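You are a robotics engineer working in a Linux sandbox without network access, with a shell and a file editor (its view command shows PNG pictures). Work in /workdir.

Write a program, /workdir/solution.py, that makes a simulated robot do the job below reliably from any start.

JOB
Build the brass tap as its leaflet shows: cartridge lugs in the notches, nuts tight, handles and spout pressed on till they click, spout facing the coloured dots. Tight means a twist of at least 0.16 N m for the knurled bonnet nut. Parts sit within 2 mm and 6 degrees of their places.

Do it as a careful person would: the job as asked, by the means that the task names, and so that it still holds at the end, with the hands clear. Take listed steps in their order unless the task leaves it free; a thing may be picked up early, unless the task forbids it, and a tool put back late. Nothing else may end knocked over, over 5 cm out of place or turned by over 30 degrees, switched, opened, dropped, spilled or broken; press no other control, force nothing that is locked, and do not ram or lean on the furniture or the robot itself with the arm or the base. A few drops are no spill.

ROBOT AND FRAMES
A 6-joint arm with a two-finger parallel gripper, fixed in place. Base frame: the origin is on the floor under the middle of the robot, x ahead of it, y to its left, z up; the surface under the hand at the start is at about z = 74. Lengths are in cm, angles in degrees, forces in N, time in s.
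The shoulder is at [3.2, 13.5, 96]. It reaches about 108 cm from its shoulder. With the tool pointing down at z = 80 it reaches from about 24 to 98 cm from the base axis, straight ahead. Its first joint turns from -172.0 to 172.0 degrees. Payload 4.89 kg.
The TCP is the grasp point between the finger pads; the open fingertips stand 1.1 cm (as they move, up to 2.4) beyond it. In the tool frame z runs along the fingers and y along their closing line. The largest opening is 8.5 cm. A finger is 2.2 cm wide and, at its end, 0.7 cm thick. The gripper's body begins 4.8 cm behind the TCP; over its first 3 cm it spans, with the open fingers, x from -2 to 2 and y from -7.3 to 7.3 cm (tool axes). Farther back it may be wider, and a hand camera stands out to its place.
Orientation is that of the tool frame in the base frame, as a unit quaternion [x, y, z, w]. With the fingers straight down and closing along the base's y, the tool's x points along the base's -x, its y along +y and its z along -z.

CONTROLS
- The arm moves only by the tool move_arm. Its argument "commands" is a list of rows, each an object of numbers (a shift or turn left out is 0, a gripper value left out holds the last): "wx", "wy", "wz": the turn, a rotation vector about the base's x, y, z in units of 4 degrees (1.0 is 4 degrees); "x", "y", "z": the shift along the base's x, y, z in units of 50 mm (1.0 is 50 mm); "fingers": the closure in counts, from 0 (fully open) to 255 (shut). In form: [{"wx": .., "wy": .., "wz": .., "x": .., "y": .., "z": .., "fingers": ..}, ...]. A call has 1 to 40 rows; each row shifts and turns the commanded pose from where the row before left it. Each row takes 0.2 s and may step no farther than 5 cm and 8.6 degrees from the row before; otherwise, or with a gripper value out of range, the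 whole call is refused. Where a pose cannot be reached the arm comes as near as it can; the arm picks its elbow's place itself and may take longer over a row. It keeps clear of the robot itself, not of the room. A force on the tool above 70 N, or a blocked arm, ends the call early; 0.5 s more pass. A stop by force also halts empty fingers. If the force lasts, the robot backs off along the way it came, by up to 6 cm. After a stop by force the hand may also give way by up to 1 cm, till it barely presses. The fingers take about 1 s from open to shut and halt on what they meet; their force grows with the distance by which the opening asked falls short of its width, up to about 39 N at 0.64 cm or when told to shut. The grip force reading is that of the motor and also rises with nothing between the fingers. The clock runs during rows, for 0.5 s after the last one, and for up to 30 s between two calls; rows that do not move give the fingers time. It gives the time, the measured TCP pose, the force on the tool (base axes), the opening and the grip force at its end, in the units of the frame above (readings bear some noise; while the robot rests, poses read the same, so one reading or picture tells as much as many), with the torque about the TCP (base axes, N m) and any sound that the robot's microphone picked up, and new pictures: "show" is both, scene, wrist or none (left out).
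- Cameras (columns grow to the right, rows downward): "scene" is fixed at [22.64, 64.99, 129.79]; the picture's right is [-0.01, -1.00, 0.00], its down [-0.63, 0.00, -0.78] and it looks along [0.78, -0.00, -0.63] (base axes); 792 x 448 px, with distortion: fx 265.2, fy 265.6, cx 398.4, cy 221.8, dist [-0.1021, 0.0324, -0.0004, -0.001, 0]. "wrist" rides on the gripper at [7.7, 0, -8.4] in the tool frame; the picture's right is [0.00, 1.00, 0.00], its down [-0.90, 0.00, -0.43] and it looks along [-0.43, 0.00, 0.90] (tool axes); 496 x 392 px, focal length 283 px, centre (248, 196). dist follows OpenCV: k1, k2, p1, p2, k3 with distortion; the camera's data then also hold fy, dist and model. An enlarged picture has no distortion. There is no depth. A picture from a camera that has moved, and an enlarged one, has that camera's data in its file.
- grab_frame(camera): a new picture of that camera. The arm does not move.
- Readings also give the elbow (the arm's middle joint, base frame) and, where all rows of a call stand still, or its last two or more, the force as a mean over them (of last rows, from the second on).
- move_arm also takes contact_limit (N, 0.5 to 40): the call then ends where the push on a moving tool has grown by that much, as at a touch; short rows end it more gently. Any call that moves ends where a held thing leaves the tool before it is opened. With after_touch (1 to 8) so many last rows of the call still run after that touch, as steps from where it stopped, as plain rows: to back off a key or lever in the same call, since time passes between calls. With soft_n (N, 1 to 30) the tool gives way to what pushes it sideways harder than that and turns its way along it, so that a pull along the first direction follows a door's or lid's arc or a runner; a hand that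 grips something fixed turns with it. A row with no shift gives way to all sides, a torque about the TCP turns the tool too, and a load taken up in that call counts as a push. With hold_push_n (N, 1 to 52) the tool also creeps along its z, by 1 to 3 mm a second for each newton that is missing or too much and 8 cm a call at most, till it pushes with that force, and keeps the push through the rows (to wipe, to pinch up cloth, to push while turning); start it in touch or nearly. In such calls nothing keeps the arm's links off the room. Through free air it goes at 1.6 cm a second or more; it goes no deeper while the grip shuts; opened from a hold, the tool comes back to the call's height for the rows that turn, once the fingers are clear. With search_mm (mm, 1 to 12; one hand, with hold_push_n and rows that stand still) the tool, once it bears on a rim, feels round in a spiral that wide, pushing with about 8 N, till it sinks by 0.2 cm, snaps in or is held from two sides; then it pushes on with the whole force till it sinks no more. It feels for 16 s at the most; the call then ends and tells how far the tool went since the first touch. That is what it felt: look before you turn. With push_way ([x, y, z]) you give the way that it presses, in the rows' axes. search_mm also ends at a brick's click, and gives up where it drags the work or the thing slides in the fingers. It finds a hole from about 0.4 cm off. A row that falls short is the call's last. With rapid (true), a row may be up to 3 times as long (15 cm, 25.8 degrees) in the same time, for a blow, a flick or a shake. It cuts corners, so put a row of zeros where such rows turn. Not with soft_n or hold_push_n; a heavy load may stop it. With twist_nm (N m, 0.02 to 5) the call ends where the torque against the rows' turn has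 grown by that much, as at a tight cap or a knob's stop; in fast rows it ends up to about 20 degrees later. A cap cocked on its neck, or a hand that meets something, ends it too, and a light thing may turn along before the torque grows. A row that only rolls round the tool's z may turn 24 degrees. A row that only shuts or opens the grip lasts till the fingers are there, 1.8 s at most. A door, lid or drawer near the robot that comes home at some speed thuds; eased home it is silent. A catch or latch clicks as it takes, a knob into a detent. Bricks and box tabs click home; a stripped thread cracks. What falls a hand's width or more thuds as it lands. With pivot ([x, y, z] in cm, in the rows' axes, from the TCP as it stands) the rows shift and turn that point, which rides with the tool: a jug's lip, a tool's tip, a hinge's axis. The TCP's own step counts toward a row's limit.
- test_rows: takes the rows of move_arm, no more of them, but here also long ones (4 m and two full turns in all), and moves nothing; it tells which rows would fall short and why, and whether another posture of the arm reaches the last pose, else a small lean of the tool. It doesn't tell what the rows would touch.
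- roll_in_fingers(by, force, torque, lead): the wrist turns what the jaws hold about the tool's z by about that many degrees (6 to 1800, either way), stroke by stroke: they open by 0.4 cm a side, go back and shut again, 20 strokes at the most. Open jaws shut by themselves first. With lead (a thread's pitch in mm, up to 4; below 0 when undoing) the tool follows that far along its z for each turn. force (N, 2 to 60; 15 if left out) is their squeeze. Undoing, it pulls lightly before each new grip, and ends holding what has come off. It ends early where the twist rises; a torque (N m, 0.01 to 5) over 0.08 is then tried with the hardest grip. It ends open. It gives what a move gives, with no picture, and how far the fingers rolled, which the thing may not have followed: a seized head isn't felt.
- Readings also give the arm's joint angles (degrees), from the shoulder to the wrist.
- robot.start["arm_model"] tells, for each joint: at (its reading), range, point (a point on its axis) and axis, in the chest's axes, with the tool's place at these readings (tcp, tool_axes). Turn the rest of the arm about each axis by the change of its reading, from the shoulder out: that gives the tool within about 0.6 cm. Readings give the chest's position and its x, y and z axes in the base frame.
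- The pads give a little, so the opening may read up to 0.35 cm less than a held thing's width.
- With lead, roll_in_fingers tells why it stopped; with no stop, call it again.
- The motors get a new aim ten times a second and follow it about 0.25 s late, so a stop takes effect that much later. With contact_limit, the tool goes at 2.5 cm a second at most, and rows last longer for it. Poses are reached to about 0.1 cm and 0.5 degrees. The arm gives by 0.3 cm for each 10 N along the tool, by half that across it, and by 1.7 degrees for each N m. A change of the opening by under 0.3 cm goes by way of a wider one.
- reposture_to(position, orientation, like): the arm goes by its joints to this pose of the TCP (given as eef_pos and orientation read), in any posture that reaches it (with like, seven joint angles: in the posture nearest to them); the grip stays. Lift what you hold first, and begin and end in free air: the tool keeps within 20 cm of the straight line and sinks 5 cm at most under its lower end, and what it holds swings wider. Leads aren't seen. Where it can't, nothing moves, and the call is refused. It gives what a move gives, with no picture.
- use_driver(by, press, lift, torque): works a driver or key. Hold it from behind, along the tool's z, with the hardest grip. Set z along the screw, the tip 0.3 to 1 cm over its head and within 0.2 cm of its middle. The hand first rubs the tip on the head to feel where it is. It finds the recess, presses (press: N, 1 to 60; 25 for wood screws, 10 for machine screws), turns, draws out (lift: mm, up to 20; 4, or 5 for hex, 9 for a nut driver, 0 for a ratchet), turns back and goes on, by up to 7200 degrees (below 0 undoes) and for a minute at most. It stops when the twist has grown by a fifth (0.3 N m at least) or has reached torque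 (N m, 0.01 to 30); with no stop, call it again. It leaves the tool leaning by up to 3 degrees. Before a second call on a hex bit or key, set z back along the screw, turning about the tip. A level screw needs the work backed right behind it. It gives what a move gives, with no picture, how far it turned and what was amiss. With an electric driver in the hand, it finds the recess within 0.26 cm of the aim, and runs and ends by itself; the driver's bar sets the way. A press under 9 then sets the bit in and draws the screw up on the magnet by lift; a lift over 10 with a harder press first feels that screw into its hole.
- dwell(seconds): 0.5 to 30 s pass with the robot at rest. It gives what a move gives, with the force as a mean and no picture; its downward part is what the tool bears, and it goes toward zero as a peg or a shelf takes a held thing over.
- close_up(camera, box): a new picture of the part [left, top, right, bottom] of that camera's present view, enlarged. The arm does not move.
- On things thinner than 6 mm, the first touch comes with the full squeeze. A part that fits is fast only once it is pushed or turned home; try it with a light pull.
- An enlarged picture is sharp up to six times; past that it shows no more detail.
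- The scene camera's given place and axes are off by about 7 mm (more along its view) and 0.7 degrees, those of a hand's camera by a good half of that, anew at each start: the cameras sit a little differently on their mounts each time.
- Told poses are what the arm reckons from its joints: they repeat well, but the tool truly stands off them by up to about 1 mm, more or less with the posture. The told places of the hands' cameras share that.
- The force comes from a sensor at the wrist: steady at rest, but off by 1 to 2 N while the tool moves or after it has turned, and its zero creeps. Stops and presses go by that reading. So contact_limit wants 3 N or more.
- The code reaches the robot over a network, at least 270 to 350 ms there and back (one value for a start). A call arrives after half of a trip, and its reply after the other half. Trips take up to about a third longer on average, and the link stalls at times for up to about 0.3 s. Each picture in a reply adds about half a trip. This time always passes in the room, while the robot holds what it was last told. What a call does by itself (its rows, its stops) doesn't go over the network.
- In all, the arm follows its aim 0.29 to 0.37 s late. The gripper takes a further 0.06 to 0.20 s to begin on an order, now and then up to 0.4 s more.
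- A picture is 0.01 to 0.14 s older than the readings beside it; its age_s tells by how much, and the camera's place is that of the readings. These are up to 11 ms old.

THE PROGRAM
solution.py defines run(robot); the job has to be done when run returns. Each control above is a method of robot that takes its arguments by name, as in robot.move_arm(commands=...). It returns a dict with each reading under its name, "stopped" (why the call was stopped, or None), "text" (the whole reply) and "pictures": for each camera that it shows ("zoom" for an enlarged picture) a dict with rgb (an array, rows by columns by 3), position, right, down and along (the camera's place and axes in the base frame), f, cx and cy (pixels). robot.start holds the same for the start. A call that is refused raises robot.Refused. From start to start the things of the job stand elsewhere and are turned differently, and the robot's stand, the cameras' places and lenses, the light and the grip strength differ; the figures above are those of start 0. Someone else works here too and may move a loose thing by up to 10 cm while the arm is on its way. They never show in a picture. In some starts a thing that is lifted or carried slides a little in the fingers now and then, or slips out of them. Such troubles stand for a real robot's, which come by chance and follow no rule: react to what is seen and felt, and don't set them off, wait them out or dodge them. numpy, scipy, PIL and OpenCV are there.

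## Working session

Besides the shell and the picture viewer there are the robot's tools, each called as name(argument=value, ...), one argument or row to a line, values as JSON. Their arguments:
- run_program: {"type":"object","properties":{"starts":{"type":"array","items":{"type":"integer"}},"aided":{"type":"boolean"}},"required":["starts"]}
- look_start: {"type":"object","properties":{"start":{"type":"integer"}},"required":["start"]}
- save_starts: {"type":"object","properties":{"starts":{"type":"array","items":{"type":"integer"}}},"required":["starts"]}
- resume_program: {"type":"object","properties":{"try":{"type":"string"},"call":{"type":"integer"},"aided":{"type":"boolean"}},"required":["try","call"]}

Start 0 reads:
time_s: 0.0
eef_pos: [58.46, 24.4, 106.8]
orientation: [0.0, 1.0, 0.0, 0.0]
ft_force: [0.0, 0.0, 0.0]
torque: [0.0, 0.0, 0.0]
width: 8.52
grasp_force: 0.1
joint angles: [11.6, 10.4, 0.0, 89.6, 100.0, 90.0, 11.6]
elbow: [13.4, 2.21, 137.81]
chest position: [0.0, -0.01, 96.01]
chest axes: [[1.0, 0.0, 0.0], [0.0, 1.0, 0.0], [0.0, 0.0, 1.0]]
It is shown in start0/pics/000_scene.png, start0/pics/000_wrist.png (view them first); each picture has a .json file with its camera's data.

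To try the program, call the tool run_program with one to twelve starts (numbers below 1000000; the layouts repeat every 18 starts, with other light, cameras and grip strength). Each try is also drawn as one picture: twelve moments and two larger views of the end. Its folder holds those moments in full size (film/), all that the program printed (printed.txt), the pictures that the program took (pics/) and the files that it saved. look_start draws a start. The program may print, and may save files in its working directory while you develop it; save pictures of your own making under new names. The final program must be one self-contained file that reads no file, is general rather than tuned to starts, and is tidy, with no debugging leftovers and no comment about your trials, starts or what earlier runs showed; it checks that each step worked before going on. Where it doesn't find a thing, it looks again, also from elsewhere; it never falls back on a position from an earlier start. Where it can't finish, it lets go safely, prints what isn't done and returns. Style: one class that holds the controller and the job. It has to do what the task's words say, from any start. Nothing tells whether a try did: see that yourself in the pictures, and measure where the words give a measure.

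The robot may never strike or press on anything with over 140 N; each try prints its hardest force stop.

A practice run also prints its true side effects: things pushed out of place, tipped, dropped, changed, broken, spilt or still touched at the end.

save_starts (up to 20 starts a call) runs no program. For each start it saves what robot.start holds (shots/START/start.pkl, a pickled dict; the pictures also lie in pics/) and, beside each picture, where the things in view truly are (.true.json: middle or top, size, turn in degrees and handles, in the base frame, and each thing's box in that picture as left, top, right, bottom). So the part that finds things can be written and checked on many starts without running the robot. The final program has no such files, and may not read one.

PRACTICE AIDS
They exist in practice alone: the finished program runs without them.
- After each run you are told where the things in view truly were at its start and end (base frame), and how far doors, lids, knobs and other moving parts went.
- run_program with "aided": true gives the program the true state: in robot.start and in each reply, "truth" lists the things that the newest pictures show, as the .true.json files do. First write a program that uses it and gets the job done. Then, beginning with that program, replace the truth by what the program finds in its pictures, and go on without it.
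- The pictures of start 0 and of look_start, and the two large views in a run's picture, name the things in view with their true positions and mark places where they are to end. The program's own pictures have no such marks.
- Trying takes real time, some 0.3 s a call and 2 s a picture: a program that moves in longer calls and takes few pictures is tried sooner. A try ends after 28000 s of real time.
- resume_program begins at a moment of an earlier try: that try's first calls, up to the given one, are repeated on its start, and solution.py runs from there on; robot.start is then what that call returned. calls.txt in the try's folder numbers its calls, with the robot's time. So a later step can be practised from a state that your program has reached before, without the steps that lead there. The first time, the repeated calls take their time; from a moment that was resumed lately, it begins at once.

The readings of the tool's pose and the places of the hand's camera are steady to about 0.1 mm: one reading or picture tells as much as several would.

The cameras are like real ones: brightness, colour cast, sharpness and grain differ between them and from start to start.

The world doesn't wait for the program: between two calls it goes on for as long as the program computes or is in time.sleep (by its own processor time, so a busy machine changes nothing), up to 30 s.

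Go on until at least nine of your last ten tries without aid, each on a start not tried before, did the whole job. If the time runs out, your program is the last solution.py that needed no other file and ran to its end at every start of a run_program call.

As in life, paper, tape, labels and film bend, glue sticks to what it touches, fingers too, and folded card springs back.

```bash
cd /workdir; ls -laR . | head -50; cat start0/pics/*.json; nproc; free -g; python3 -c "import cv2,numpy,scipy,sys;print(cv2.__version__,numpy.__version__,scipy.__version__,sys.version)"
```

```text
.:
total 16
drwxr-xr-x  4 agent agent 4096 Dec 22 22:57 .
drwxr-xr-x 22 root  root  4096 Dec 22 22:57 ..
drwxr-xr-x  2 agent agent 4096 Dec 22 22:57 pics
drwxr-xr-x  3 agent agent 4096 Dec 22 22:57 start0

./pics:
total 8
drwxr-xr-x 2 agent agent 4096 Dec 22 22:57 .
drwxr-xr-x 4 agent agent 4096 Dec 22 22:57 ..

./start0:
total 12
drwxr-xr-x 3 agent agent 4096 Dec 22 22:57 .
drwxr-xr-x 4 agent agent 4096 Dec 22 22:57 ..
drwxr-xr-x 2 agent agent 4096 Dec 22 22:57 pics

./start0/pics:
total 676
drwxr-xr-x 2 agent agent   4096 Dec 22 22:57 .
drwxr-xr-x 3 agent agent   4096 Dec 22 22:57 ..
-rw-r--r-- 1 agent agent    273 Jan  1  1970 000_scene.json
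-rw-r--r-- 1 agent agent 415866 Jan  1  1970 000_scene.png
-rw-r--r-- 1 agent agent    193 Jan  1  1970 000_wrist.json
-rw-r--r-- 1 agent agent 254846 Jan  1  1970 000_wrist.png
{"position": [22.64, 64.99, 129.79], "right": [-0.0057, -1.0, 0.0], "down": [-0.6264, 0.0036, -0.7795], "along": [0.7795, -0.0044, -0.6264], "f": 265.2, "cx": 398.4, "cy": 221.8, "fy": 265.6, "dist": [-0.1021, 0.0324, -0.0004, -0.001, 0], "model": "radial", "age_s": 0.084}{"position": [50.79, 24.33, 115.22], "right": [0.0014, 1.0, 0.0004], "down": [0.9024, -0.0014, 0.4307], "along": [0.4307, -0.0002, -0.9024], "f": 283.1, "cx": 248.0, "cy": 196.0, "age_s": 0.02}2
               total        used        free      shared  buff/cache   available
Mem:               3           0           3           0           0           3
Swap:              0           0           0
4.12.0 2.3.5 1.16.1 3.13.15 (main, Aug  5 2026, 12:25:43) [GCC 15.3.0]
```

View /workdir/start0/pics/000_scene.png

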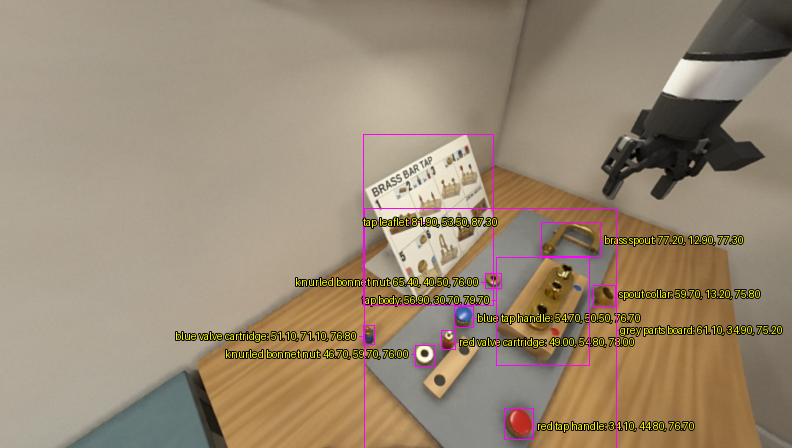

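View /workdir/start0/pics/000_wrist.png

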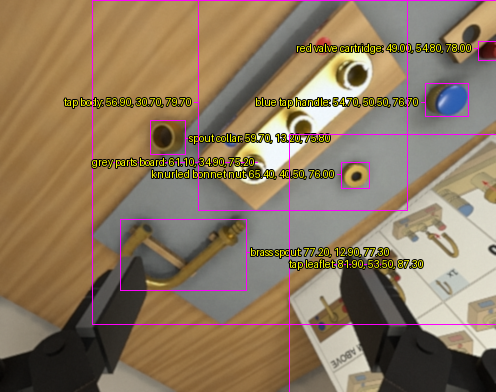

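save_starts(
  starts=[0,1,2,3,4,5,6,7,8,9,10,11,12,13,14,15,16,17],
)

```text
shots/0: start.pkl, pics/000_scene.true.json, pics/000_wrist.true.json
shots/1: start.pkl, pics/000_scene.true.json, pics/000_wrist.true.json
shots/2: start.pkl, pics/000_scene.true.json, pics/000_wrist.true.json
shots/3: start.pkl, pics/000_scene.true.json, pics/000_wrist.true.json
shots/4: start.pkl, pics/000_scene.true.json, pics/000_wrist.true.json
shots/5: start.pkl, pics/000_scene.true.json, pics/000_wrist.true.json
shots/6: start.pkl, pics/000_scene.true.json, pics/000_wrist.true.json
shots/7: start.pkl, pics/000_scene.true.json, pics/000_wrist.true.json
shots/8: start.pkl, pics/000_scene.true.json, pics/000_wrist.true.json
shots/9: start.pkl, pics/000_scene.true.json, pics/000_wrist.true.json
shots/10: start.pkl, pics/000_scene.true.json, pics/000_wrist.true.json
shots/11: start.pkl, pics/000_scene.true.json, pics/000_wrist.true.json
shots/12: start.pkl, pics/000_scene.true.json, pics/000_wrist.true.json
shots/13: start.pkl, pics/000_scene.true.json, pics/000_wrist.true.json
shots/14: start.pkl, pics/000_scene.true.json, pics/000_wrist.true.json
shots/15: start.pkl, pics/000_scene.true.json, pics/000_wrist.true.json
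shots/16: start.pkl, pics/000_scene.true.json, pics/000_wrist.true.json
shots/17: start.pkl, pics/000_scene.true.json, pics/000_wrist.true.json
```

look_start(
  start=1,
)

```text
time_s: 0.0
eef_pos: [56.4, -27.48, 106.09]
orientation: [0.001, 1.0, 0.0, 0.001]
ft_force: [0.0, 0.0, 0.0]
torque: [0.0, 0.0, 0.0]
width: 8.53
grasp_force: 0.2
joint angles: [-42.1, 9.9, 0.0, 91.2, 101.2, 89.9, -42.1]
elbow: [11.89, -4.4, 137.88]
chest position: [-0.02, 0.01, 96.0]
chest axes: [[1.0, 0.0, 0.0], [0.0, 1.0, 0.0], [0.0, 0.0, 1.0]]
pictures: runs/002_start1/pics/000_scene.png, runs/002_start1/pics/000_wrist.png
```

```bash
cd /workdir; ls -R shots/0 runs; cat shots/0/pics/000_scene.true.json; echo; cat shots/0/pics/000_wrist.true.json; python3 -c "
import pickle
s=pickle.load(open('shots/0/start.pkl','rb'))
for k,v in s.items():
    if k=='pictures':
        for c,p in v.items(): print(c,{a:(b if a!='rgb' else b.shape) for a,b in p.items()})
    else: print(k,repr(v))
"
```

```text
runs:
002_start1

runs/002_start1:
pics

runs/002_start1/pics:
000_scene.json
000_scene.png
000_wrist.json
000_wrist.png

shots/0:
pics
start.pkl

shots/0/pics:
000_scene.json
000_scene.png
000_scene.true.json
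000_wrist.json
000_wrist.png
000_wrist.true.json
{"time_s": 0.0, "things": [{"name": "red valve cartridge", "centre": [49.0, 54.8, 78.0], "size": [2.6, 2.0, 5.6], "yaw": -127.0, "tilt": 0, "foot_top_z": [75.2, 80.8], "box": [441, 330, 455, 349]}, {"name": "blue valve cartridge", "centre": [51.1, 71.1, 76.8], "size": [2.6, 2.0, 5.6], "yaw": -45.0, "tilt": 0, "foot_top_z": [74.0, 79.6], "box": [363, 325, 374, 344]}, {"name": "spout collar", "centre": [59.7, 13.2, 75.8], "size": [4.4, 4.4, 2.1], "yaw": -143.0, "tilt": 21, "foot_top_z": [73.9, 77.7], "box": [593, 285, 615, 306]}, {"name": "knurled bonnet nut", "centre": [65.4, 40.5, 76.0], "size": [3.5, 3.5, 1.6], "yaw": 85.0, "tilt": 0, "foot_top_z": [75.2, 76.8], "box": [485, 273, 501, 288]}, {"name": "red tap handle", "centre": [34.1, 44.8, 76.7], "size": [3.7, 3.7, 3.1], "yaw": -133.0, "tilt": 0, "foot_top_z": [75.2, 78.3], "box": [504, 408, 533, 439]}, {"name": "knurled bonnet nut", "centre": [46.7, 59.7, 76.0], "size": [3.5, 3.5, 1.6], "yaw": 119.0, "tilt": 0, "foot_top_z": [75.2, 76.8], "box": [415, 345, 434, 366]}, {"name": "blue tap handle", "centre": [54.7, 50.5, 76.7], "size": [3.7, 3.7, 3.1], "yaw": -112.0, "tilt": 0, "foot_top_z": [75.2, 78.3], "box": [454, 306, 473, 327]}, {"name": "brass spout", "centre": [77.2, 12.9, 77.3], "size": [3.5, 13.0, 21.5], "yaw": 144.0, "tilt": 90, "foot_top_z": [75.6, 79.1], "box": [541, 222, 600, 256]}, {"name": "tap body", "centre": [56.9, 30.7, 79.7], "size": [25.0, 11.0, 9.1], "yaw": -45.0, "tilt": 0, "foot_top_z": [75.2, 84.3], "box": [496, 257, 589, 365]}, {"name": "grey parts board", "centre": [61.1, 34.9, 75.2], "size": [74.0, 30.0, 2.4], "yaw": -45.0, "tilt": 0, "foot_top_z": [74.0, 76.4], "box": [364, 208, 616, 453]}, {"name": "tap leaflet", "centre": [81.9, 53.5, 87.3],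 "size": [42.0, 19.3, 26.5], "yaw": -41.0, "tilt": 0, "foot_top_z": [74.0, 100.5], "box": [363, 134, 493, 305]}]}
{"time_s": 0.0, "things": [{"name": "red valve cartridge", "centre": [49.0, 54.8, 78.0], "size": [2.6, 2.0, 5.6], "yaw": -127.0, "tilt": 0, "foot_top_z": [75.2, 80.8], "box": [478, 41, 496, 60]}, {"name": "blue valve cartridge", "centre": [51.1, 71.1, 76.8], "size": [2.6, 2.0, 5.6], "yaw": -45.0, "tilt": 0, "foot_top_z": [74.0, 79.6]}, {"name": "spout collar", "centre": [59.7, 13.2, 75.8], "size": [4.4, 4.4, 2.1], "yaw": -143.0, "tilt": 21, "foot_top_z": [73.9, 77.7], "box": [150, 120, 185, 154]}, {"name": "knurled bonnet nut", "centre": [65.4, 40.5, 76.0], "size": [3.5, 3.5, 1.6], "yaw": 85.0, "tilt": 0, "foot_top_z": [75.2, 76.8], "box": [341, 162, 369, 188]}, {"name": "red tap handle", "centre": [34.1, 44.8, 76.7], "size": [3.7, 3.7, 3.1], "yaw": -133.0, "tilt": 0, "foot_top_z": [75.2, 78.3]}, {"name": "knurled bonnet nut", "centre": [46.7, 59.7, 76.0], "size": [3.5, 3.5, 1.6], "yaw": 119.0, "tilt": 0, "foot_top_z": [75.2, 76.8]}, {"name": "blue tap handle", "centre": [54.7, 50.5, 76.7], "size": [3.7, 3.7, 3.1], "yaw": -112.0, "tilt": 0, "foot_top_z": [75.2, 78.3], "box": [425, 83, 468, 116]}, {"name": "brass spout", "centre": [77.2, 12.9, 77.3], "size": [3.5, 13.0, 21.5], "yaw": 144.0, "tilt": 90, "foot_top_z": [75.6, 79.1], "box": [120, 219, 246, 290]}, {"name": "tap body", "centre": [56.9, 30.7, 79.7], "size": [25.0, 11.0, 9.1], "yaw": -45.0, "tilt": 0, "foot_top_z": [75.2, 84.3], "box": [198, 0, 407, 210]}, {"name": "grey parts board", "centre": [61.1, 34.9, 75.2], "size": [74.0, 30.0, 2.4], "yaw": -45.0, "tilt": 0, "foot_top_z": [74.0, 76.4], "box": [92, 0, 496, 324]}, {"name": "tap leaflet", "centre": [81.9, 53.5, 87.3], "size": [42.0, 19.3, 26.5], "yaw":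 -41.0, "tilt": 0, "foot_top_z": [74.0, 100.5], "box": [289, 134, 496, 392]}]}stopped None
text 'time_s: 0.0\neef_pos: [58.46, 24.4, 106.8]\norientation: [0.0, 1.0, 0.0, 0.0]\nft_force: [0.0, 0.0, 0.0]\ntorque: [0.0, 0.0, 0.0]\nwidth: 8.52\ngrasp_force: 0.1\njoint angles: [11.6, 10.4, 0.0, 89.6, 100.0, 90.0, 11.6]\nelbow: [13.4, 2.21, 137.81]\nchest position: [0.0, -0.01, 96.01]\nchest axes: [[1.0, 0.0, 0.0], [0.0, 1.0, 0.0], [0.0, 0.0, 1.0]]'
time_s 0.0
eef_pos [58.46, 24.4, 106.8]
orientation [0.0, 1.0, 0.0, 0.0]
ft_force [0.0, 0.0, 0.0]
torque [0.0, 0.0, 0.0]
width 8.52
grasp_force 0.1
joint angles [11.6, 10.4, 0.0, 89.6, 100.0, 90.0, 11.6]
elbow [13.4, 2.21, 137.81]
chest position [0.0, -0.01, 96.01]
chest axes [[1.0, 0.0, 0.0], [0.0, 1.0, 0.0], [0.0, 0.0, 1.0]]
scene {'position': array([ 22.64,  64.99, 129.79]), 'right': array([-0.0057, -1.    ,  0.    ]), 'down': array([-0.6264,  0.0036, -0.7795]), 'along': array([ 0.7795, -0.0044, -0.6264]), 'f': 265.2, 'cx': 398.4, 'cy': 221.8, 'fy': 265.6, 'dist': array([-0.1021,  0.0324, -0.0004, -0.001 ,  0.    ]), 'model': 'radial', 'age_s': 0.084, 'rgb': (448, 792, 3)}
wrist {'position': array([ 50.79,  24.33, 115.22]), 'right': array([1.4e-03, 1.0e+00, 4.0e-04]), 'down': array([ 0.9024, -0.0014,  0.4307]), 'along': array([ 4.307e-01, -2.000e-04, -9.024e-01]), 'f': 283.1, 'cx': 248.0, 'cy': 196.0, 'age_s': 0.02, 'rgb': (392, 496, 3)}
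arm_model {'at': [11.55, 10.41, 0.0, 89.58, 100.02, 89.99, 11.55], 'range': [[-170.0, 170.0], [-95.0, 112.0], [0.0, 0.0], [2.0, 164.0], [-66.0, 273.0], [-170.0, 170.0], [-175.0, 175.0]], 'point': [[6.0, 0.0, 0.0], [3.24, 13.52, 0.0], [3.24, 13.52, 0.0], [13.39, 2.22, 41.8], [51.21, 9.95, 35.0], [48.67, 22.4, 35.0], [58.47, 24.4, 25.0]], 'axis': [[0.0, 0.0, 1.0], [-0.2002, 0.9797, 0.0], [0.0, 0.0, 0.0], [-0.2002, 0.9797, 0.0], [0.2002, -0.9797, 0.0], [-0.9797, -0.2002, -0.0004], [0.0004, 0.0003, -1.0]], 'slides': [False, False, False, False, False, False, False], 'tcp': [58.47, 24.41, 10.8], 'tool_axes': [[-1.0, 0.0, -0.0004], [0.0, 1.0, 0.0003], [0.0004, 0.0003, -1.0]]}
```

View /workdir/runs/002_start1/pics/000_scene.png

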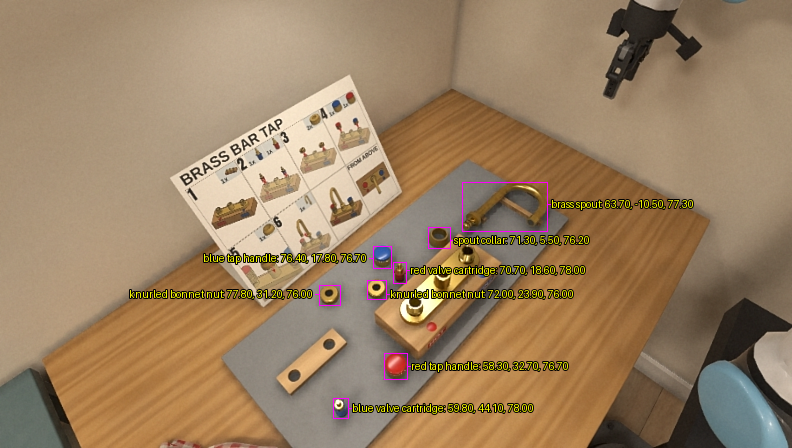

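View /workdir/runs/002_start1/pics/000_wrist.png

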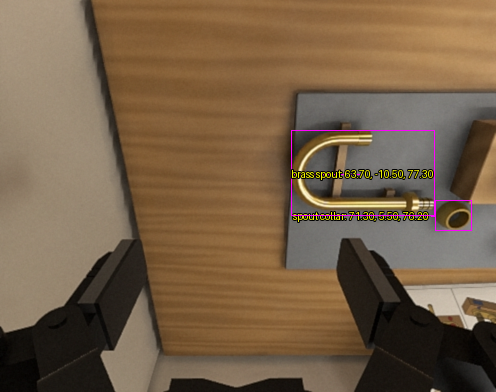

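```bash
cd /workdir; mkdir -p tmp; cat > tmp/m.py <<'E'
import pickle,json,numpy as np,cv2
for g in range(3):
    ims=[]
    for s in range(g*6,g*6+6):
        S=pickle.load(open(f'shots/{s}/start.pkl','rb'))
        im=S['pictures']['scene']['rgb'].copy()
        cv2.putText(im,str(s),(10,30),0,1,(255,0,0),2)
        ims.append(im)
    m=np.vstack([np.hstack(ims[i:i+2]) for i in (0,2,4)])
    cv2.imwrite(f'tmp/sc{g}.png',m[...,::-1])
for s in range(18):
    S=pickle.load(open(f'shots/{s}/start.pkl','rb'))
    print('==',s,S['eef_pos'],S['orientation'],S['joint angles'],S['pictures']['scene']['position'],S['pictures']['scene']['along'],S['chest position'])
    T=json.load(open(f'shots/{s}/pics/000_scene.true.json'))['things']
    for t in sorted(T,key=lambda t:t['name']): print('   ',t['name'],t['centre'],t['size'],t['yaw'],t['tilt'],t['foot_top_z'])
E
python3 tmp/m.py
```

```text
== 0 [58.46, 24.4, 106.8] [0.0, 1.0, 0.0, 0.0] [11.6, 10.4, 0.0, 89.6, 100.0, 90.0, 11.6] [ 22.64  64.99 129.79] [ 0.7795 -0.0044 -0.6264] [0.0, -0.01, 96.01]
    blue tap handle [54.7, 50.5, 76.7] [3.7, 3.7, 3.1] -112.0 0 [75.2, 78.3]
    blue valve cartridge [51.1, 71.1, 76.8] [2.6, 2.0, 5.6] -45.0 0 [74.0, 79.6]
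    brass spout [77.2, 12.9, 77.3] [3.5, 13.0, 21.5] 144.0 90 [75.6, 79.1]
    grey parts board [61.1, 34.9, 75.2] [74.0, 30.0, 2.4] -45.0 0 [74.0, 76.4]
    knurled bonnet nut [65.4, 40.5, 76.0] [3.5, 3.5, 1.6] 85.0 0 [75.2, 76.8]
    knurled bonnet nut [46.7, 59.7, 76.0] [3.5, 3.5, 1.6] 119.0 0 [75.2, 76.8]
    red tap handle [34.1, 44.8, 76.7] [3.7, 3.7, 3.1] -133.0 0 [75.2, 78.3]
    red valve cartridge [49.0, 54.8, 78.0] [2.6, 2.0, 5.6] -127.0 0 [75.2, 80.8]
    spout collar [59.7, 13.2, 75.8] [4.4, 4.4, 2.1] -143.0 21 [73.9, 77.7]
    tap body [56.9, 30.7, 79.7] [25.0, 11.0, 9.1] -45.0 0 [75.2, 84.3]
    tap leaflet [81.9, 53.5, 87.3] [42.0, 19.3, 26.5] -41.0 0 [74.0, 100.5]
== 1 [56.4, -27.48, 106.09] [0.001, 1.0, 0.0, 0.001] [-42.1, 9.9, 0.0, 91.2, 101.2, 89.9, -42.1] [ 40.36  49.62 145.8 ] [ 0.44   -0.4656 -0.7679] [-0.02, 0.01, 96.0]
    blue tap handle [76.4, 17.8, 76.7] [3.7, 3.7, 3.1] -148.0 0 [75.2, 78.3]
    blue valve cartridge [59.8, 44.1, 78.0] [2.6, 2.0, 5.6] 122.0 0 [75.2, 80.8]
    brass spout [63.7, -10.5, 77.3] [3.5, 13.0, 21.5] 99.0 90 [75.6, 79.1]
    knurled bonnet nut [77.8, 31.2, 76.0] [3.5, 3.5, 1.6] -132.0 0 [75.2, 76.8]
    knurled bonnet nut [72.0, 23.9, 76.0] [3.5, 3.5, 1.6] 94.0 0 [75.2, 76.8]
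    red tap handle [58.3, 32.7, 76.7] [3.7, 3.7, 3.1] -99.0 0 [75.2, 78.3]
    red valve cartridge [70.7, 18.6, 78.0] [2.6, 2.0, 5.6] -142.0 0 [75.2, 80.8]
    spout collar [71.3, 5.5, 76.2] [4.4, 4.4, 2.1] 178.0 0 [75.2, 77.3]
== 2 [56.03, 0.86, 106.15] [0.001, 1.0, 0.0, 0.0] [-14.5, -0.2, 0.0, 102.2, 102.0, 90.0, -14.5] [ 39.93  49.65 145.57] [-0.084  -0.4279 -0.8999] [0.01, 0.02, 96.02]
    blue tap handle [65.0, 29.1, 76.7] [3.7, 3.7, 3.1] -40.0 0 [75.2, 78.3]
    blue valve cartridge [90.1, 37.4, 76.8] [2.6, 2.0, 5.6] 168.0 0 [74.0, 79.6]
    brass spout [68.7, -15.5, 77.3] [3.5, 13.0, 21.5] 100.0 90 [75.6, 79.1]
    grey parts board [72.9, 11.5, 75.2] [74.0, 30.0, 2.4] -90.0 0 [74.0, 76.4]
    knurled bonnet nut [76.7, 7.7, 76.0] [3.5, 3.5, 1.6] 171.0 0 [75.2, 76.8]
    knurled bonnet nut [85.3, 47.1, 76.0] [3.5, 3.5, 1.6] 57.0 0 [75.2, 76.8]
    red tap handle [84.6, 26.2, 76.7] [3.7, 3.7, 3.1] -56.0 0 [75.2, 78.3]
    red valve cartridge [69.6, 36.3, 78.0] [2.6, 2.0, 5.6] 140.0 0 [75.2, 80.8]
    spout collar [90.1, -19.5, 75.6] [4.4, 4.4, 2.1] 164.0 16 [73.9, 77.4]
    tap body [66.9, 11.5, 79.7] [25.0, 11.0, 9.1] -90.0 0 [75.2, 84.3]
== 3 [53.53, 31.06, 108.51] [0.0, 1.0, 0.0, 0.001] [19.5, 8.5, 0.0, 89.3, 97.9, 90.0, 19.5] [  4.93  64.37 145.92] [-0.0875 -0.7734 -0.6278] [-0.0, 0.0, 96.0]
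    blue tap handle [82.8, 43.9, 75.5] [3.7, 3.7, 3.1] -117.0 0 [74.0, 77.1]
    blue valve cartridge [52.5, 46.9, 78.0] [2.6, 2.0, 5.6] 166.0 0 [75.2, 80.8]
    brass spout [58.7, -15.5, 77.3] [3.5, 13.0, 21.5] 100.0 90 [75.6, 79.1]
    grey parts board [62.9, 11.5, 75.2] [74.0, 30.0, 2.4] -90.0 0 [74.0, 76.4]
    knurled bonnet nut [68.2, 3.9, 76.0] [3.5, 3.5, 1.6] -130.0 0 [75.2, 76.8]
    knurled bonnet nut [71.7, 33.6, 76.0] [3.5, 3.5, 1.6] 145.0 0 [75.2, 76.8]
    red tap handle [68.7, 21.0, 76.7] [3.7, 3.7, 3.1] 115.0 0 [75.2, 78.3]
    red valve cartridge [46.4, 22.6, 76.8] [2.6, 2.0, 5.6] -56.0 0 [74.0, 79.6]
    spout collar [74.5, -9.9, 76.2] [4.4, 4.4, 2.1] -29.0 0 [75.2, 77.3]
    tap body [56.9, 11.5, 79.7] [25.0, 11.0, 9.1] -90.0 0 [75.2, 84.3]
== 4 [44.08, -25.33, 101.21] [0.0, 1.0, 0.0, 0.0] [-50.7, -4.4, 0.0, 113.7, 109.3, 90.0, -50.7] [ 22.41  49.7  145.78] [ 0.5035 -0.3735 -0.7791] [0.0, 0.01, 95.99]
    blue tap handle [49.6, 37.3, 75.8] [3.7, 3.7, 3.1] -101.0 90 [73.7, 78.0]
    blue valve cartridge [81.9, 58.2, 75.0] [2.6, 2.0, 5.6] -177.0 90 [73.4, 76.5]
    brass spout [63.7, -10.5, 77.3] [3.5, 13.0, 21.5] 100.0 90 [75.6, 79.1]
    knurled bonnet nut [51.1, 23.4, 75.4] [3.5, 3.5, 1.6] -110.0 21 [73.8, 76.9]
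    knurled bonnet nut [71.6, 33.2, 76.0] [3.5, 3.5, 1.6] -120.0 0 [75.2, 76.8]
    red tap handle [73.4, 15.0, 76.7] [3.7, 3.7, 3.1] 31.0 0 [75.2, 78.3]
    red valve cartridge [79.7, 18.7, 78.0] [2.6, 2.0, 5.6] 145.0 0 [75.2, 80.8]
    spout collar [80.2, 6.8, 76.2] [4.4, 4.4, 2.1] 137.0 0 [75.2, 77.3]
== 5 [40.61, 43.46, 107.69] [-0.002, 1.0, 0.0, 0.0] [37.5, 7.1, 0.0, 92.1, 99.2, 90.0, 37.3] [ 40.32  64.56 129.81] [ 0.3854 -0.5384 -0.7494] [-0.0, 0.01, 96.01]
    blue tap handle [79.6, 42.4, 76.7] [3.7, 3.7, 3.1] 33.0 0 [75.2, 78.3]
    blue valve cartridge [81.7, 13.4, 78.0] [2.6, 2.0, 5.6] -143.0 0 [75.2, 80.8]
    brass spout [63.7, -15.4, 77.3] [3.5, 13.0, 21.5] 100.0 90 [75.6, 79.1]
    knurled bonnet nut [57.0, 34.9, 76.0] [3.5, 3.5, 1.6] 100.0 0 [75.2, 76.8]
    knurled bonnet nut [76.3, 19.3, 76.0] [3.5, 3.5, 1.6] -112.0 0 [75.2, 76.8]
    red tap handle [63.3, 33.9, 76.7] [3.7, 3.7, 3.1] -27.0 0 [75.2, 78.3]
    red valve cartridge [86.1, 38.8, 76.8] [2.6, 2.0, 5.6] -97.0 0 [74.0, 79.6]
    spout collar [77.7, -6.4, 76.2] [4.4, 4.4, 2.1] -69.0 0 [75.2, 77.3]
== 6 [35.65, 52.73, 108.75] [0.0, 1.0, 0.0, 0.0] [47.8, 13.6, 0.0, 82.8, 96.4, 90.0, 47.9] [ 40.35  64.61 145.79] [ 0.424  -0.4748 -0.7712] [0.02, 0.01, 95.99]
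    blue tap handle [58.3, 46.0, 76.7] [3.7, 3.7, 3.1] 93.0 0 [75.2, 78.3]
    blue valve cartridge [76.7, 16.4, 78.0] [2.6, 2.0, 5.6] -83.0 0 [75.2, 80.8]
    brass spout [63.7, -15.5, 77.3] [3.5, 13.0, 21.5] 99.0 90 [75.6, 79.1]
    knurled bonnet nut [70.7, 21.7, 76.0] [3.5, 3.5, 1.6] 4.0 0 [75.2, 76.8]
    knurled bonnet nut [86.7, 37.5, 74.8] [3.5, 3.5, 1.6] -135.0 0 [74.0, 75.6]
    red tap handle [76.7, 45.8, 76.7] [3.7, 3.7, 3.1] 36.0 0 [75.2, 78.3]
    red valve cartridge [74.2, 40.4, 78.0] [2.6, 2.0, 5.6] -88.0 0 [75.2, 80.8]
    spout collar [77.4, -24.0, 76.2] [4.4, 4.4, 2.1] 41.0 0 [75.2, 77.3]
== 7 [31.82, 40.8, 109.11] [0.0, 1.0, 0.0, 0.0] [41.6, -3.3, 0.0, 100.8, 97.5, 90.0, 41.5] [ 39.85  64.5  129.8 ] [-0.1929 -0.6187 -0.7616] [0.01, -0.0, 96.01]
    blue tap handle [70.5, 16.6, 76.7] [3.7, 3.7, 3.1] -94.0 0 [75.2, 78.3]
    blue valve cartridge [46.3, 30.7, 76.8] [2.6, 2.0, 5.6] -40.0 0 [74.0, 79.6]
    brass spout [58.7, -10.5, 77.3] [3.5, 13.0, 21.5] 99.0 90 [75.6, 79.1]
    knurled bonnet nut [47.1, 37.0, 75.6] [3.5, 3.5, 1.6] -125.0 34 [73.6, 77.7]
    knurled bonnet nut [57.0, 50.2, 76.0] [3.5, 3.5, 1.6] 175.0 0 [75.2, 76.8]
    red tap handle [62.4, 33.5, 76.7] [3.7, 3.7, 3.1] -22.0 0 [75.2, 78.3]
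    red valve cartridge [48.4, 44.9, 78.0] [2.6, 2.0, 5.6] 62.0 0 [75.2, 80.8]
    spout collar [71.4, 22.9, 76.2] [4.4, 4.4, 2.1] 42.0 0 [75.2, 77.3]
== 8 [28.42, 50.04, 105.05] [-0.001, 1.0, 0.0, 0.001] [51.7, 6.7, 0.0, 96.5, 103.3, 90.1, 51.7] [ 39.92  64.82 145.64] [-0.0949 -0.2229 -0.9702] [-0.01, -0.01, 96.0]
    blue tap handle [53.8, 53.0, 76.7] [3.7, 3.7, 3.1] 20.0 0 [75.2, 78.3]
    blue valve cartridge [73.2, 38.6, 78.0] [2.6, 2.0, 5.6] 155.0 0 [75.2, 80.8]
    brass spout [63.7, -5.4, 77.3] [3.5, 13.0, 21.5] 99.0 90 [75.6, 79.1]
    knurled bonnet nut [76.9, 32.5, 76.0] [3.5, 3.5, 1.6] -84.0 0 [75.2, 76.8]
    knurled bonnet nut [63.9, 56.1, 76.0] [3.5, 3.5, 1.6] -58.0 0 [75.2, 76.8]
    red tap handle [81.2, 62.2, 75.8] [3.7, 3.7, 3.1] 10.0 90 [73.2, 78.5]
    red valve cartridge [76.2, 19.8, 78.0] [2.6, 2.0, 5.6] -138.0 0 [75.2, 80.8]
    spout collar [74.9, 8.8, 76.2] [4.4, 4.4, 2.1] -112.0 0 [75.2, 77.3]
== 9 [55.83, -24.26, 103.21] [-0.001, 1.0, -0.001, 0.0] [-39.9, 8.2, 0.0, 97.6, 105.8, 90.1, -40.0] [ 40.27  64.45 145.89] [ 0.3387 -0.6794 -0.6509] [-0.01, -0.01, 96.0]
    blue tap handle [82.7, 12.4, 76.7] [3.7, 3.7, 3.1] -33.0 0 [75.2, 78.3]
    blue valve cartridge [60.2, 31.3, 78.0] [2.6, 2.0, 5.6] -74.0 0 [75.2, 80.8]
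    brass spout [68.7, -20.4, 77.3] [3.5, 13.0, 21.5] 99.0 90 [75.6, 79.1]
    knurled bonnet nut [84.7, 26.7, 76.0] [3.5, 3.5, 1.6] -65.0 0 [75.2, 76.8]
    knurled bonnet nut [60.2, 41.2, 76.0] [3.5, 3.5, 1.6] -59.0 0 [75.2, 76.8]
    red tap handle [68.2, 27.6, 76.7] [3.7, 3.7, 3.1] 31.0 0 [75.2, 78.3]
    red valve cartridge [82.4, 21.5, 78.0] [2.6, 2.0, 5.6] 76.0 0 [75.2, 80.8]
    spout collar [83.9, -22.3, 76.2] [4.4, 4.4, 2.1] 48.0 0 [75.2, 77.3]
    tap body [66.9, 6.5, 79.7] [25.0, 11.0, 9.1] -90.0 0 [75.2, 84.3]
== 10 [56.01, 1.98, 105.04] [0.0, 1.0, 0.0, 0.0] [-13.3, 0.2, 0.0, 103.5, 103.7, 90.0, -13.2] [ 40.14  49.6  145.73] [ 0.1701 -0.4929 -0.8533] [0.02, -0.01, 96.0]
    blue tap handle [81.4, 14.4, 76.7] [3.7, 3.7, 3.1] 144.0 0 [75.2, 78.3]
    blue valve cartridge [94.2, 48.7, 76.8] [2.6, 2.0, 5.6] -56.0 0 [74.0, 79.6]
    brass spout [73.7, -5.5, 77.3] [3.5, 13.0, 21.5] 100.0 90 [75.6, 79.1]
    grey parts board [77.9, 21.5, 75.2] [74.0, 30.0, 2.4] -90.0 0 [74.0, 76.4]
    knurled bonnet nut [61.1, 26.5, 75.4] [3.5, 3.5, 1.6] -126.0 21 [73.8, 77.0]
    knurled bonnet nut [85.9, 42.7, 76.0] [3.5, 3.5, 1.6] -56.0 0 [75.2, 76.8]
    red tap handle [87.9, 23.7, 76.7] [3.7, 3.7, 3.1] 119.0 0 [75.2, 78.3]
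    red valve cartridge [83.6, 32.9, 78.0] [2.6, 2.0, 5.6] -53.0 0 [75.2, 80.8]
    spout collar [86.8, -12.3, 76.2] [4.4, 4.4, 2.1] 63.0 0 [75.2, 77.3]
    tap body [71.9, 21.5, 79.7] [25.0, 11.0, 9.1] -90.0 0 [75.2, 84.3]
== 11 [56.11, 5.64, 107.45] [0.001, 1.0, -0.001, 0.0] [-9.0, 0.0, 0.0, 100.0, 100.1, 90.1, -8.9] [ 22.6   49.86 129.89] [ 0.7387 -0.1704 -0.6521] [-0.01, -0.0, 96.01]
    blue tap handle [63.1, 51.8, 76.7] [3.7, 3.7, 3.1] 29.0 0 [75.2, 78.3]
    blue valve cartridge [86.6, 31.1, 78.0] [2.6, 2.0, 5.6] -142.0 0 [75.2, 80.8]
    brass spout [73.7, -5.4, 77.3] [3.5, 13.0, 21.5] 100.0 90 [75.6, 79.1]
    grey parts board [77.9, 21.5, 75.2] [74.0, 30.0, 2.4] -90.0 0 [74.0, 76.4]
    knurled bonnet nut [75.2, 41.6, 76.0] [3.5, 3.5, 1.6] -39.0 0 [75.2, 76.8]
    knurled bonnet nut [84.0, 43.8, 76.0] [3.5, 3.5, 1.6] 50.0 0 [75.2, 76.8]
    red tap handle [90.9, 56.9, 76.7] [3.7, 3.7, 3.1] 27.0 0 [75.2, 78.3]
    red valve cartridge [85.8, 25.6, 78.0] [2.6, 2.0, 5.6] -163.0 0 [75.2, 80.8]
    spout collar [88.1, 5.6, 76.2] [4.4, 4.4, 2.1] -158.0 0 [75.2, 77.3]
    tap body [71.9, 21.5, 79.7] [25.0, 11.0, 9.1] -90.0 0 [75.2, 84.3]
== 12 [35.82, 29.31, 101.78] [0.0, 1.0, 0.0, 0.0] [25.8, -10.6, 0.0, 118.1, 107.5, 90.0, 25.8] [ 40.12  64.36 145.93] [ 0.1523 -0.7817 -0.6047] [-0.01, 0.01, 96.01]
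    blue tap handle [84.7, 38.8, 76.1] [3.7, 3.7, 3.1] 94.0 23 [73.9, 78.3]
    blue valve cartridge [82.5, 33.0, 78.0] [2.6, 2.0, 5.6] -147.0 0 [75.2, 80.8]
    brass spout [63.7, -20.5, 77.3] [3.5, 13.0, 21.5] 100.0 90 [75.6, 79.1]
    knurled bonnet nut [54.4, 30.6, 76.0] [3.5, 3.5, 1.6] 151.0 0 [75.2, 76.8]
    knurled bonnet nut [74.7, 39.4, 76.0] [3.5, 3.5, 1.6] 30.0 0 [75.2, 76.8]
    red tap handle [74.9, 17.5, 76.7] [3.7, 3.7, 3.1] -32.0 0 [75.2, 78.3]
    red valve cartridge [67.1, 41.5, 78.0] [2.6, 2.0, 5.6] 72.0 0 [75.2, 80.8]
    spout collar [77.7, 10.8, 76.2] [4.4, 4.4, 2.1] -87.0 0 [75.2, 77.3]
    tap body [61.9, 6.5, 79.7] [25.0, 11.0, 9.1] -90.0 0 [75.2, 84.3]
== 13 [55.95, 3.86, 108.86] [0.001, 1.0, -0.001, 0.001] [-11.1, -0.8, 0.0, 98.8, 98.2, 90.1, -10.9] [ 40.47  64.56 129.92] [ 0.5709 -0.5422 -0.6165] [-0.0, 0.01, 96.0]
    blue tap handle [80.1, 41.6, 75.5] [3.7, 3.7, 3.1] 164.0 0 [74.0, 77.1]
    blue valve cartridge [65.4, 45.9, 78.0] [2.6, 2.0, 5.6] 66.0 0 [75.2, 80.8]
    brass spout [58.7, -15.5, 77.3] [3.5, 13.0, 21.5] 98.0 90 [75.6, 79.1]
    grey parts board [62.9, 11.5, 75.2] [74.0, 30.0, 2.4] -90.0 0 [74.0, 76.4]
    knurled bonnet nut [70.2, 33.9, 76.0] [3.5, 3.5, 1.6] -12.0 0 [75.2, 76.8]
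    knurled bonnet nut [53.1, 43.8, 76.0] [3.5, 3.5, 1.6] -38.0 0 [75.2, 76.8]
    red tap handle [53.7, 35.8, 76.7] [3.7, 3.7, 3.1] -10.0 0 [75.2, 78.3]
    red valve cartridge [45.1, 24.0, 75.0] [2.6, 2.0, 5.6] -92.0 90 [73.7, 76.2]
    spout collar [67.9, 15.6, 76.2] [4.4, 4.4, 2.1] 145.0 0 [75.2, 77.3]
    tap body [56.9, 11.5, 79.7] [25.0, 11.0, 9.1] -90.0 0 [75.2, 84.3]
    tap leaflet [89.9, 13.0, 87.3] [42.0, 19.3, 26.5] -88.0 0 [74.0, 100.5]
== 14 [60.06, 13.88, 105.97] [0.0, 1.0, 0.0, -0.001] [0.5, 7.9, 0.0, 93.8, 101.6, 90.0, 0.5] [ 39.72  64.55 145.8 ] [-0.3469 -0.5502 -0.7596] [0.0, -0.0, 95.99]
    blue tap handle [75.0, 32.6, 76.7] [3.7, 3.7, 3.1] 116.0 0 [75.2, 78.3]
    blue valve cartridge [79.7, 26.1, 78.0] [2.6, 2.0, 5.6] 125.0 0 [75.2, 80.8]
    brass spout [63.7, -15.4, 77.3] [3.5, 13.0, 21.5] 98.0 90 [75.6, 79.1]
    grey parts board [67.9, 11.5, 75.2] [74.0, 30.0, 2.4] -90.0 0 [74.0, 76.4]
    knurled bonnet nut [53.8, 45.6, 76.0] [3.5, 3.5, 1.6] -89.0 0 [75.2, 76.8]
    knurled bonnet nut [56.8, 39.2, 76.0] [3.5, 3.5, 1.6] -81.0 0 [75.2, 76.8]
    red tap handle [51.3, 33.7, 76.2] [3.7, 3.7, 3.1] 103.0 26 [73.8, 78.5]
    red valve cartridge [70.4, 16.5, 78.0] [2.6, 2.0, 5.6] -139.0 0 [75.2, 80.8]
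    spout collar [75.5, 6.3, 76.2] [4.4, 4.4, 2.1] 148.0 0 [75.2, 77.3]
    tap body [61.9, 11.5, 79.7] [25.0, 11.0, 9.1] -90.0 0 [75.2, 84.3]
    tap leaflet [96.2, 3.7, 87.3] [42.0, 19.3, 26.5] -92.0 0 [74.0, 100.5]
== 15 [60.06, -11.55, 104.25] [-0.001, 1.0, 0.0, 0.0] [-26.1, 7.6, 0.0, 96.7, 104.3, 90.0, -26.2] [ 40.22  49.53 129.79] [ 0.2667 -0.5721 -0.7756] [-0.02, 0.01, 95.99]
    blue tap handle [53.0, 50.6, 76.7] [3.7, 3.7, 3.1] 53.0 0 [75.2, 78.3]
    blue valve cartridge [65.6, 40.0, 78.0] [2.6, 2.0, 5.6] -104.0 0 [75.2, 80.8]
    brass spout [63.7, -10.4, 77.3] [3.5, 13.0, 21.5] 98.0 90 [75.6, 79.1]
    grey parts board [67.9, 16.5, 75.2] [74.0, 30.0, 2.4] -90.0 0 [74.0, 76.4]
    knurled bonnet nut [51.3, 18.0, 75.4] [3.5, 3.5, 1.6] 65.0 22 [73.8, 77.0]
    knurled bonnet nut [51.1, 33.9, 75.4] [3.5, 3.5, 1.6] -120.0 22 [73.8, 77.0]
    red tap handle [73.6, 32.6, 76.7] [3.7, 3.7, 3.1] -105.0 0 [75.2, 78.3]
    red valve cartridge [73.6, 15.2, 78.0] [2.6, 2.0, 5.6] 2.0 0 [75.2, 80.8]
    spout collar [76.5, -5.1, 76.2] [4.4, 4.4, 2.1] 75.0 0 [75.2, 77.3]
    tap body [61.9, 16.5, 79.7] [25.0, 11.0, 9.1] -90.0 0 [75.2, 84.3]
== 16 [46.12, -16.99, 101.68] [0.0, 1.0, 0.0, 0.0] [-40.9, -7.8, 0.0, 116.0, 108.2, 90.0, -40.9] [ 22.19  64.46 145.85] [ 0.2391 -0.6667 -0.7059] [0.02, -0.02, 95.99]
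    blue tap handle [70.8, 13.5, 76.7] [3.7, 3.7, 3.1] 109.0 0 [75.2, 78.3]
    blue valve cartridge [69.3, 18.7, 78.0] [2.6, 2.0, 5.6] 22.0 0 [75.2, 80.8]
    brass spout [58.7, -20.4, 77.3] [3.5, 13.0, 21.5] 98.0 90 [75.6, 79.1]
    grey parts board [62.9, 6.5, 75.2] [74.0, 30.0, 2.4] -90.0 0 [74.0, 76.4]
    knurled bonnet nut [60.3, 30.2, 76.0] [3.5, 3.5, 1.6] 44.0 0 [75.2, 76.8]
    knurled bonnet nut [58.8, 38.4, 76.0] [3.5, 3.5, 1.6] -164.0 0 [75.2, 76.8]
    red tap handle [48.4, 28.0, 76.7] [3.7, 3.7, 3.1] -81.0 0 [75.2, 78.3]
    red valve cartridge [80.8, 33.1, 76.8] [2.6, 2.0, 5.6] -31.0 0 [74.0, 79.6]
    spout collar [74.5, -15.3, 76.2] [4.4, 4.4, 2.1] -102.0 0 [75.2, 77.3]
    tap body [56.9, 6.5, 79.7] [25.0, 11.0, 9.1] -90.0 0 [75.2, 84.3]
== 17 [11.06, 51.09, 107.32] [0.0, 1.0, 0.0, 0.0] [69.2, 1.3, 0.0, 98.9, 100.2, 90.0, 69.2] [  5.64 -49.61 146.08] [ 0.7782  0.4668 -0.4201] [-0.0, 0.01, 96.0]
    blue tap handle [23.8, 75.6, 76.7] [3.7, 3.7, 3.1] 136.0 0 [75.2, 78.3]
    blue valve cartridge [44.2, 65.8, 78.0] [2.6, 2.0, 5.6] -76.0 0 [75.2, 80.8]
    brass spout [63.0, 27.0, 77.3] [3.5, 13.0, 21.5] 146.0 90 [75.6, 79.1]
    knurled bonnet nut [58.7, 48.9, 76.0] [3.5, 3.5, 1.6] 134.0 0 [75.2, 76.8]
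    knurled bonnet nut [30.4, 86.3, 75.4] [3.5, 3.5, 1.6] -178.0 24 [73.8, 77.1]
    red tap handle [55.3, 56.6, 76.7] [3.7, 3.7, 3.1] 31.0 0 [75.2, 78.3]
    red valve cartridge [36.3, 83.2, 76.8] [2.6, 2.0, 5.6] -123.0 0 [74.0, 79.6]
    spout collar [70.6, 40.4, 76.2] [4.4, 4.4, 2.1] -144.0 0 [75.2, 77.3]
    tap body [42.7, 44.8, 79.7] [25.0, 11.0, 9.1] -45.0 0 [75.2, 84.3]
```

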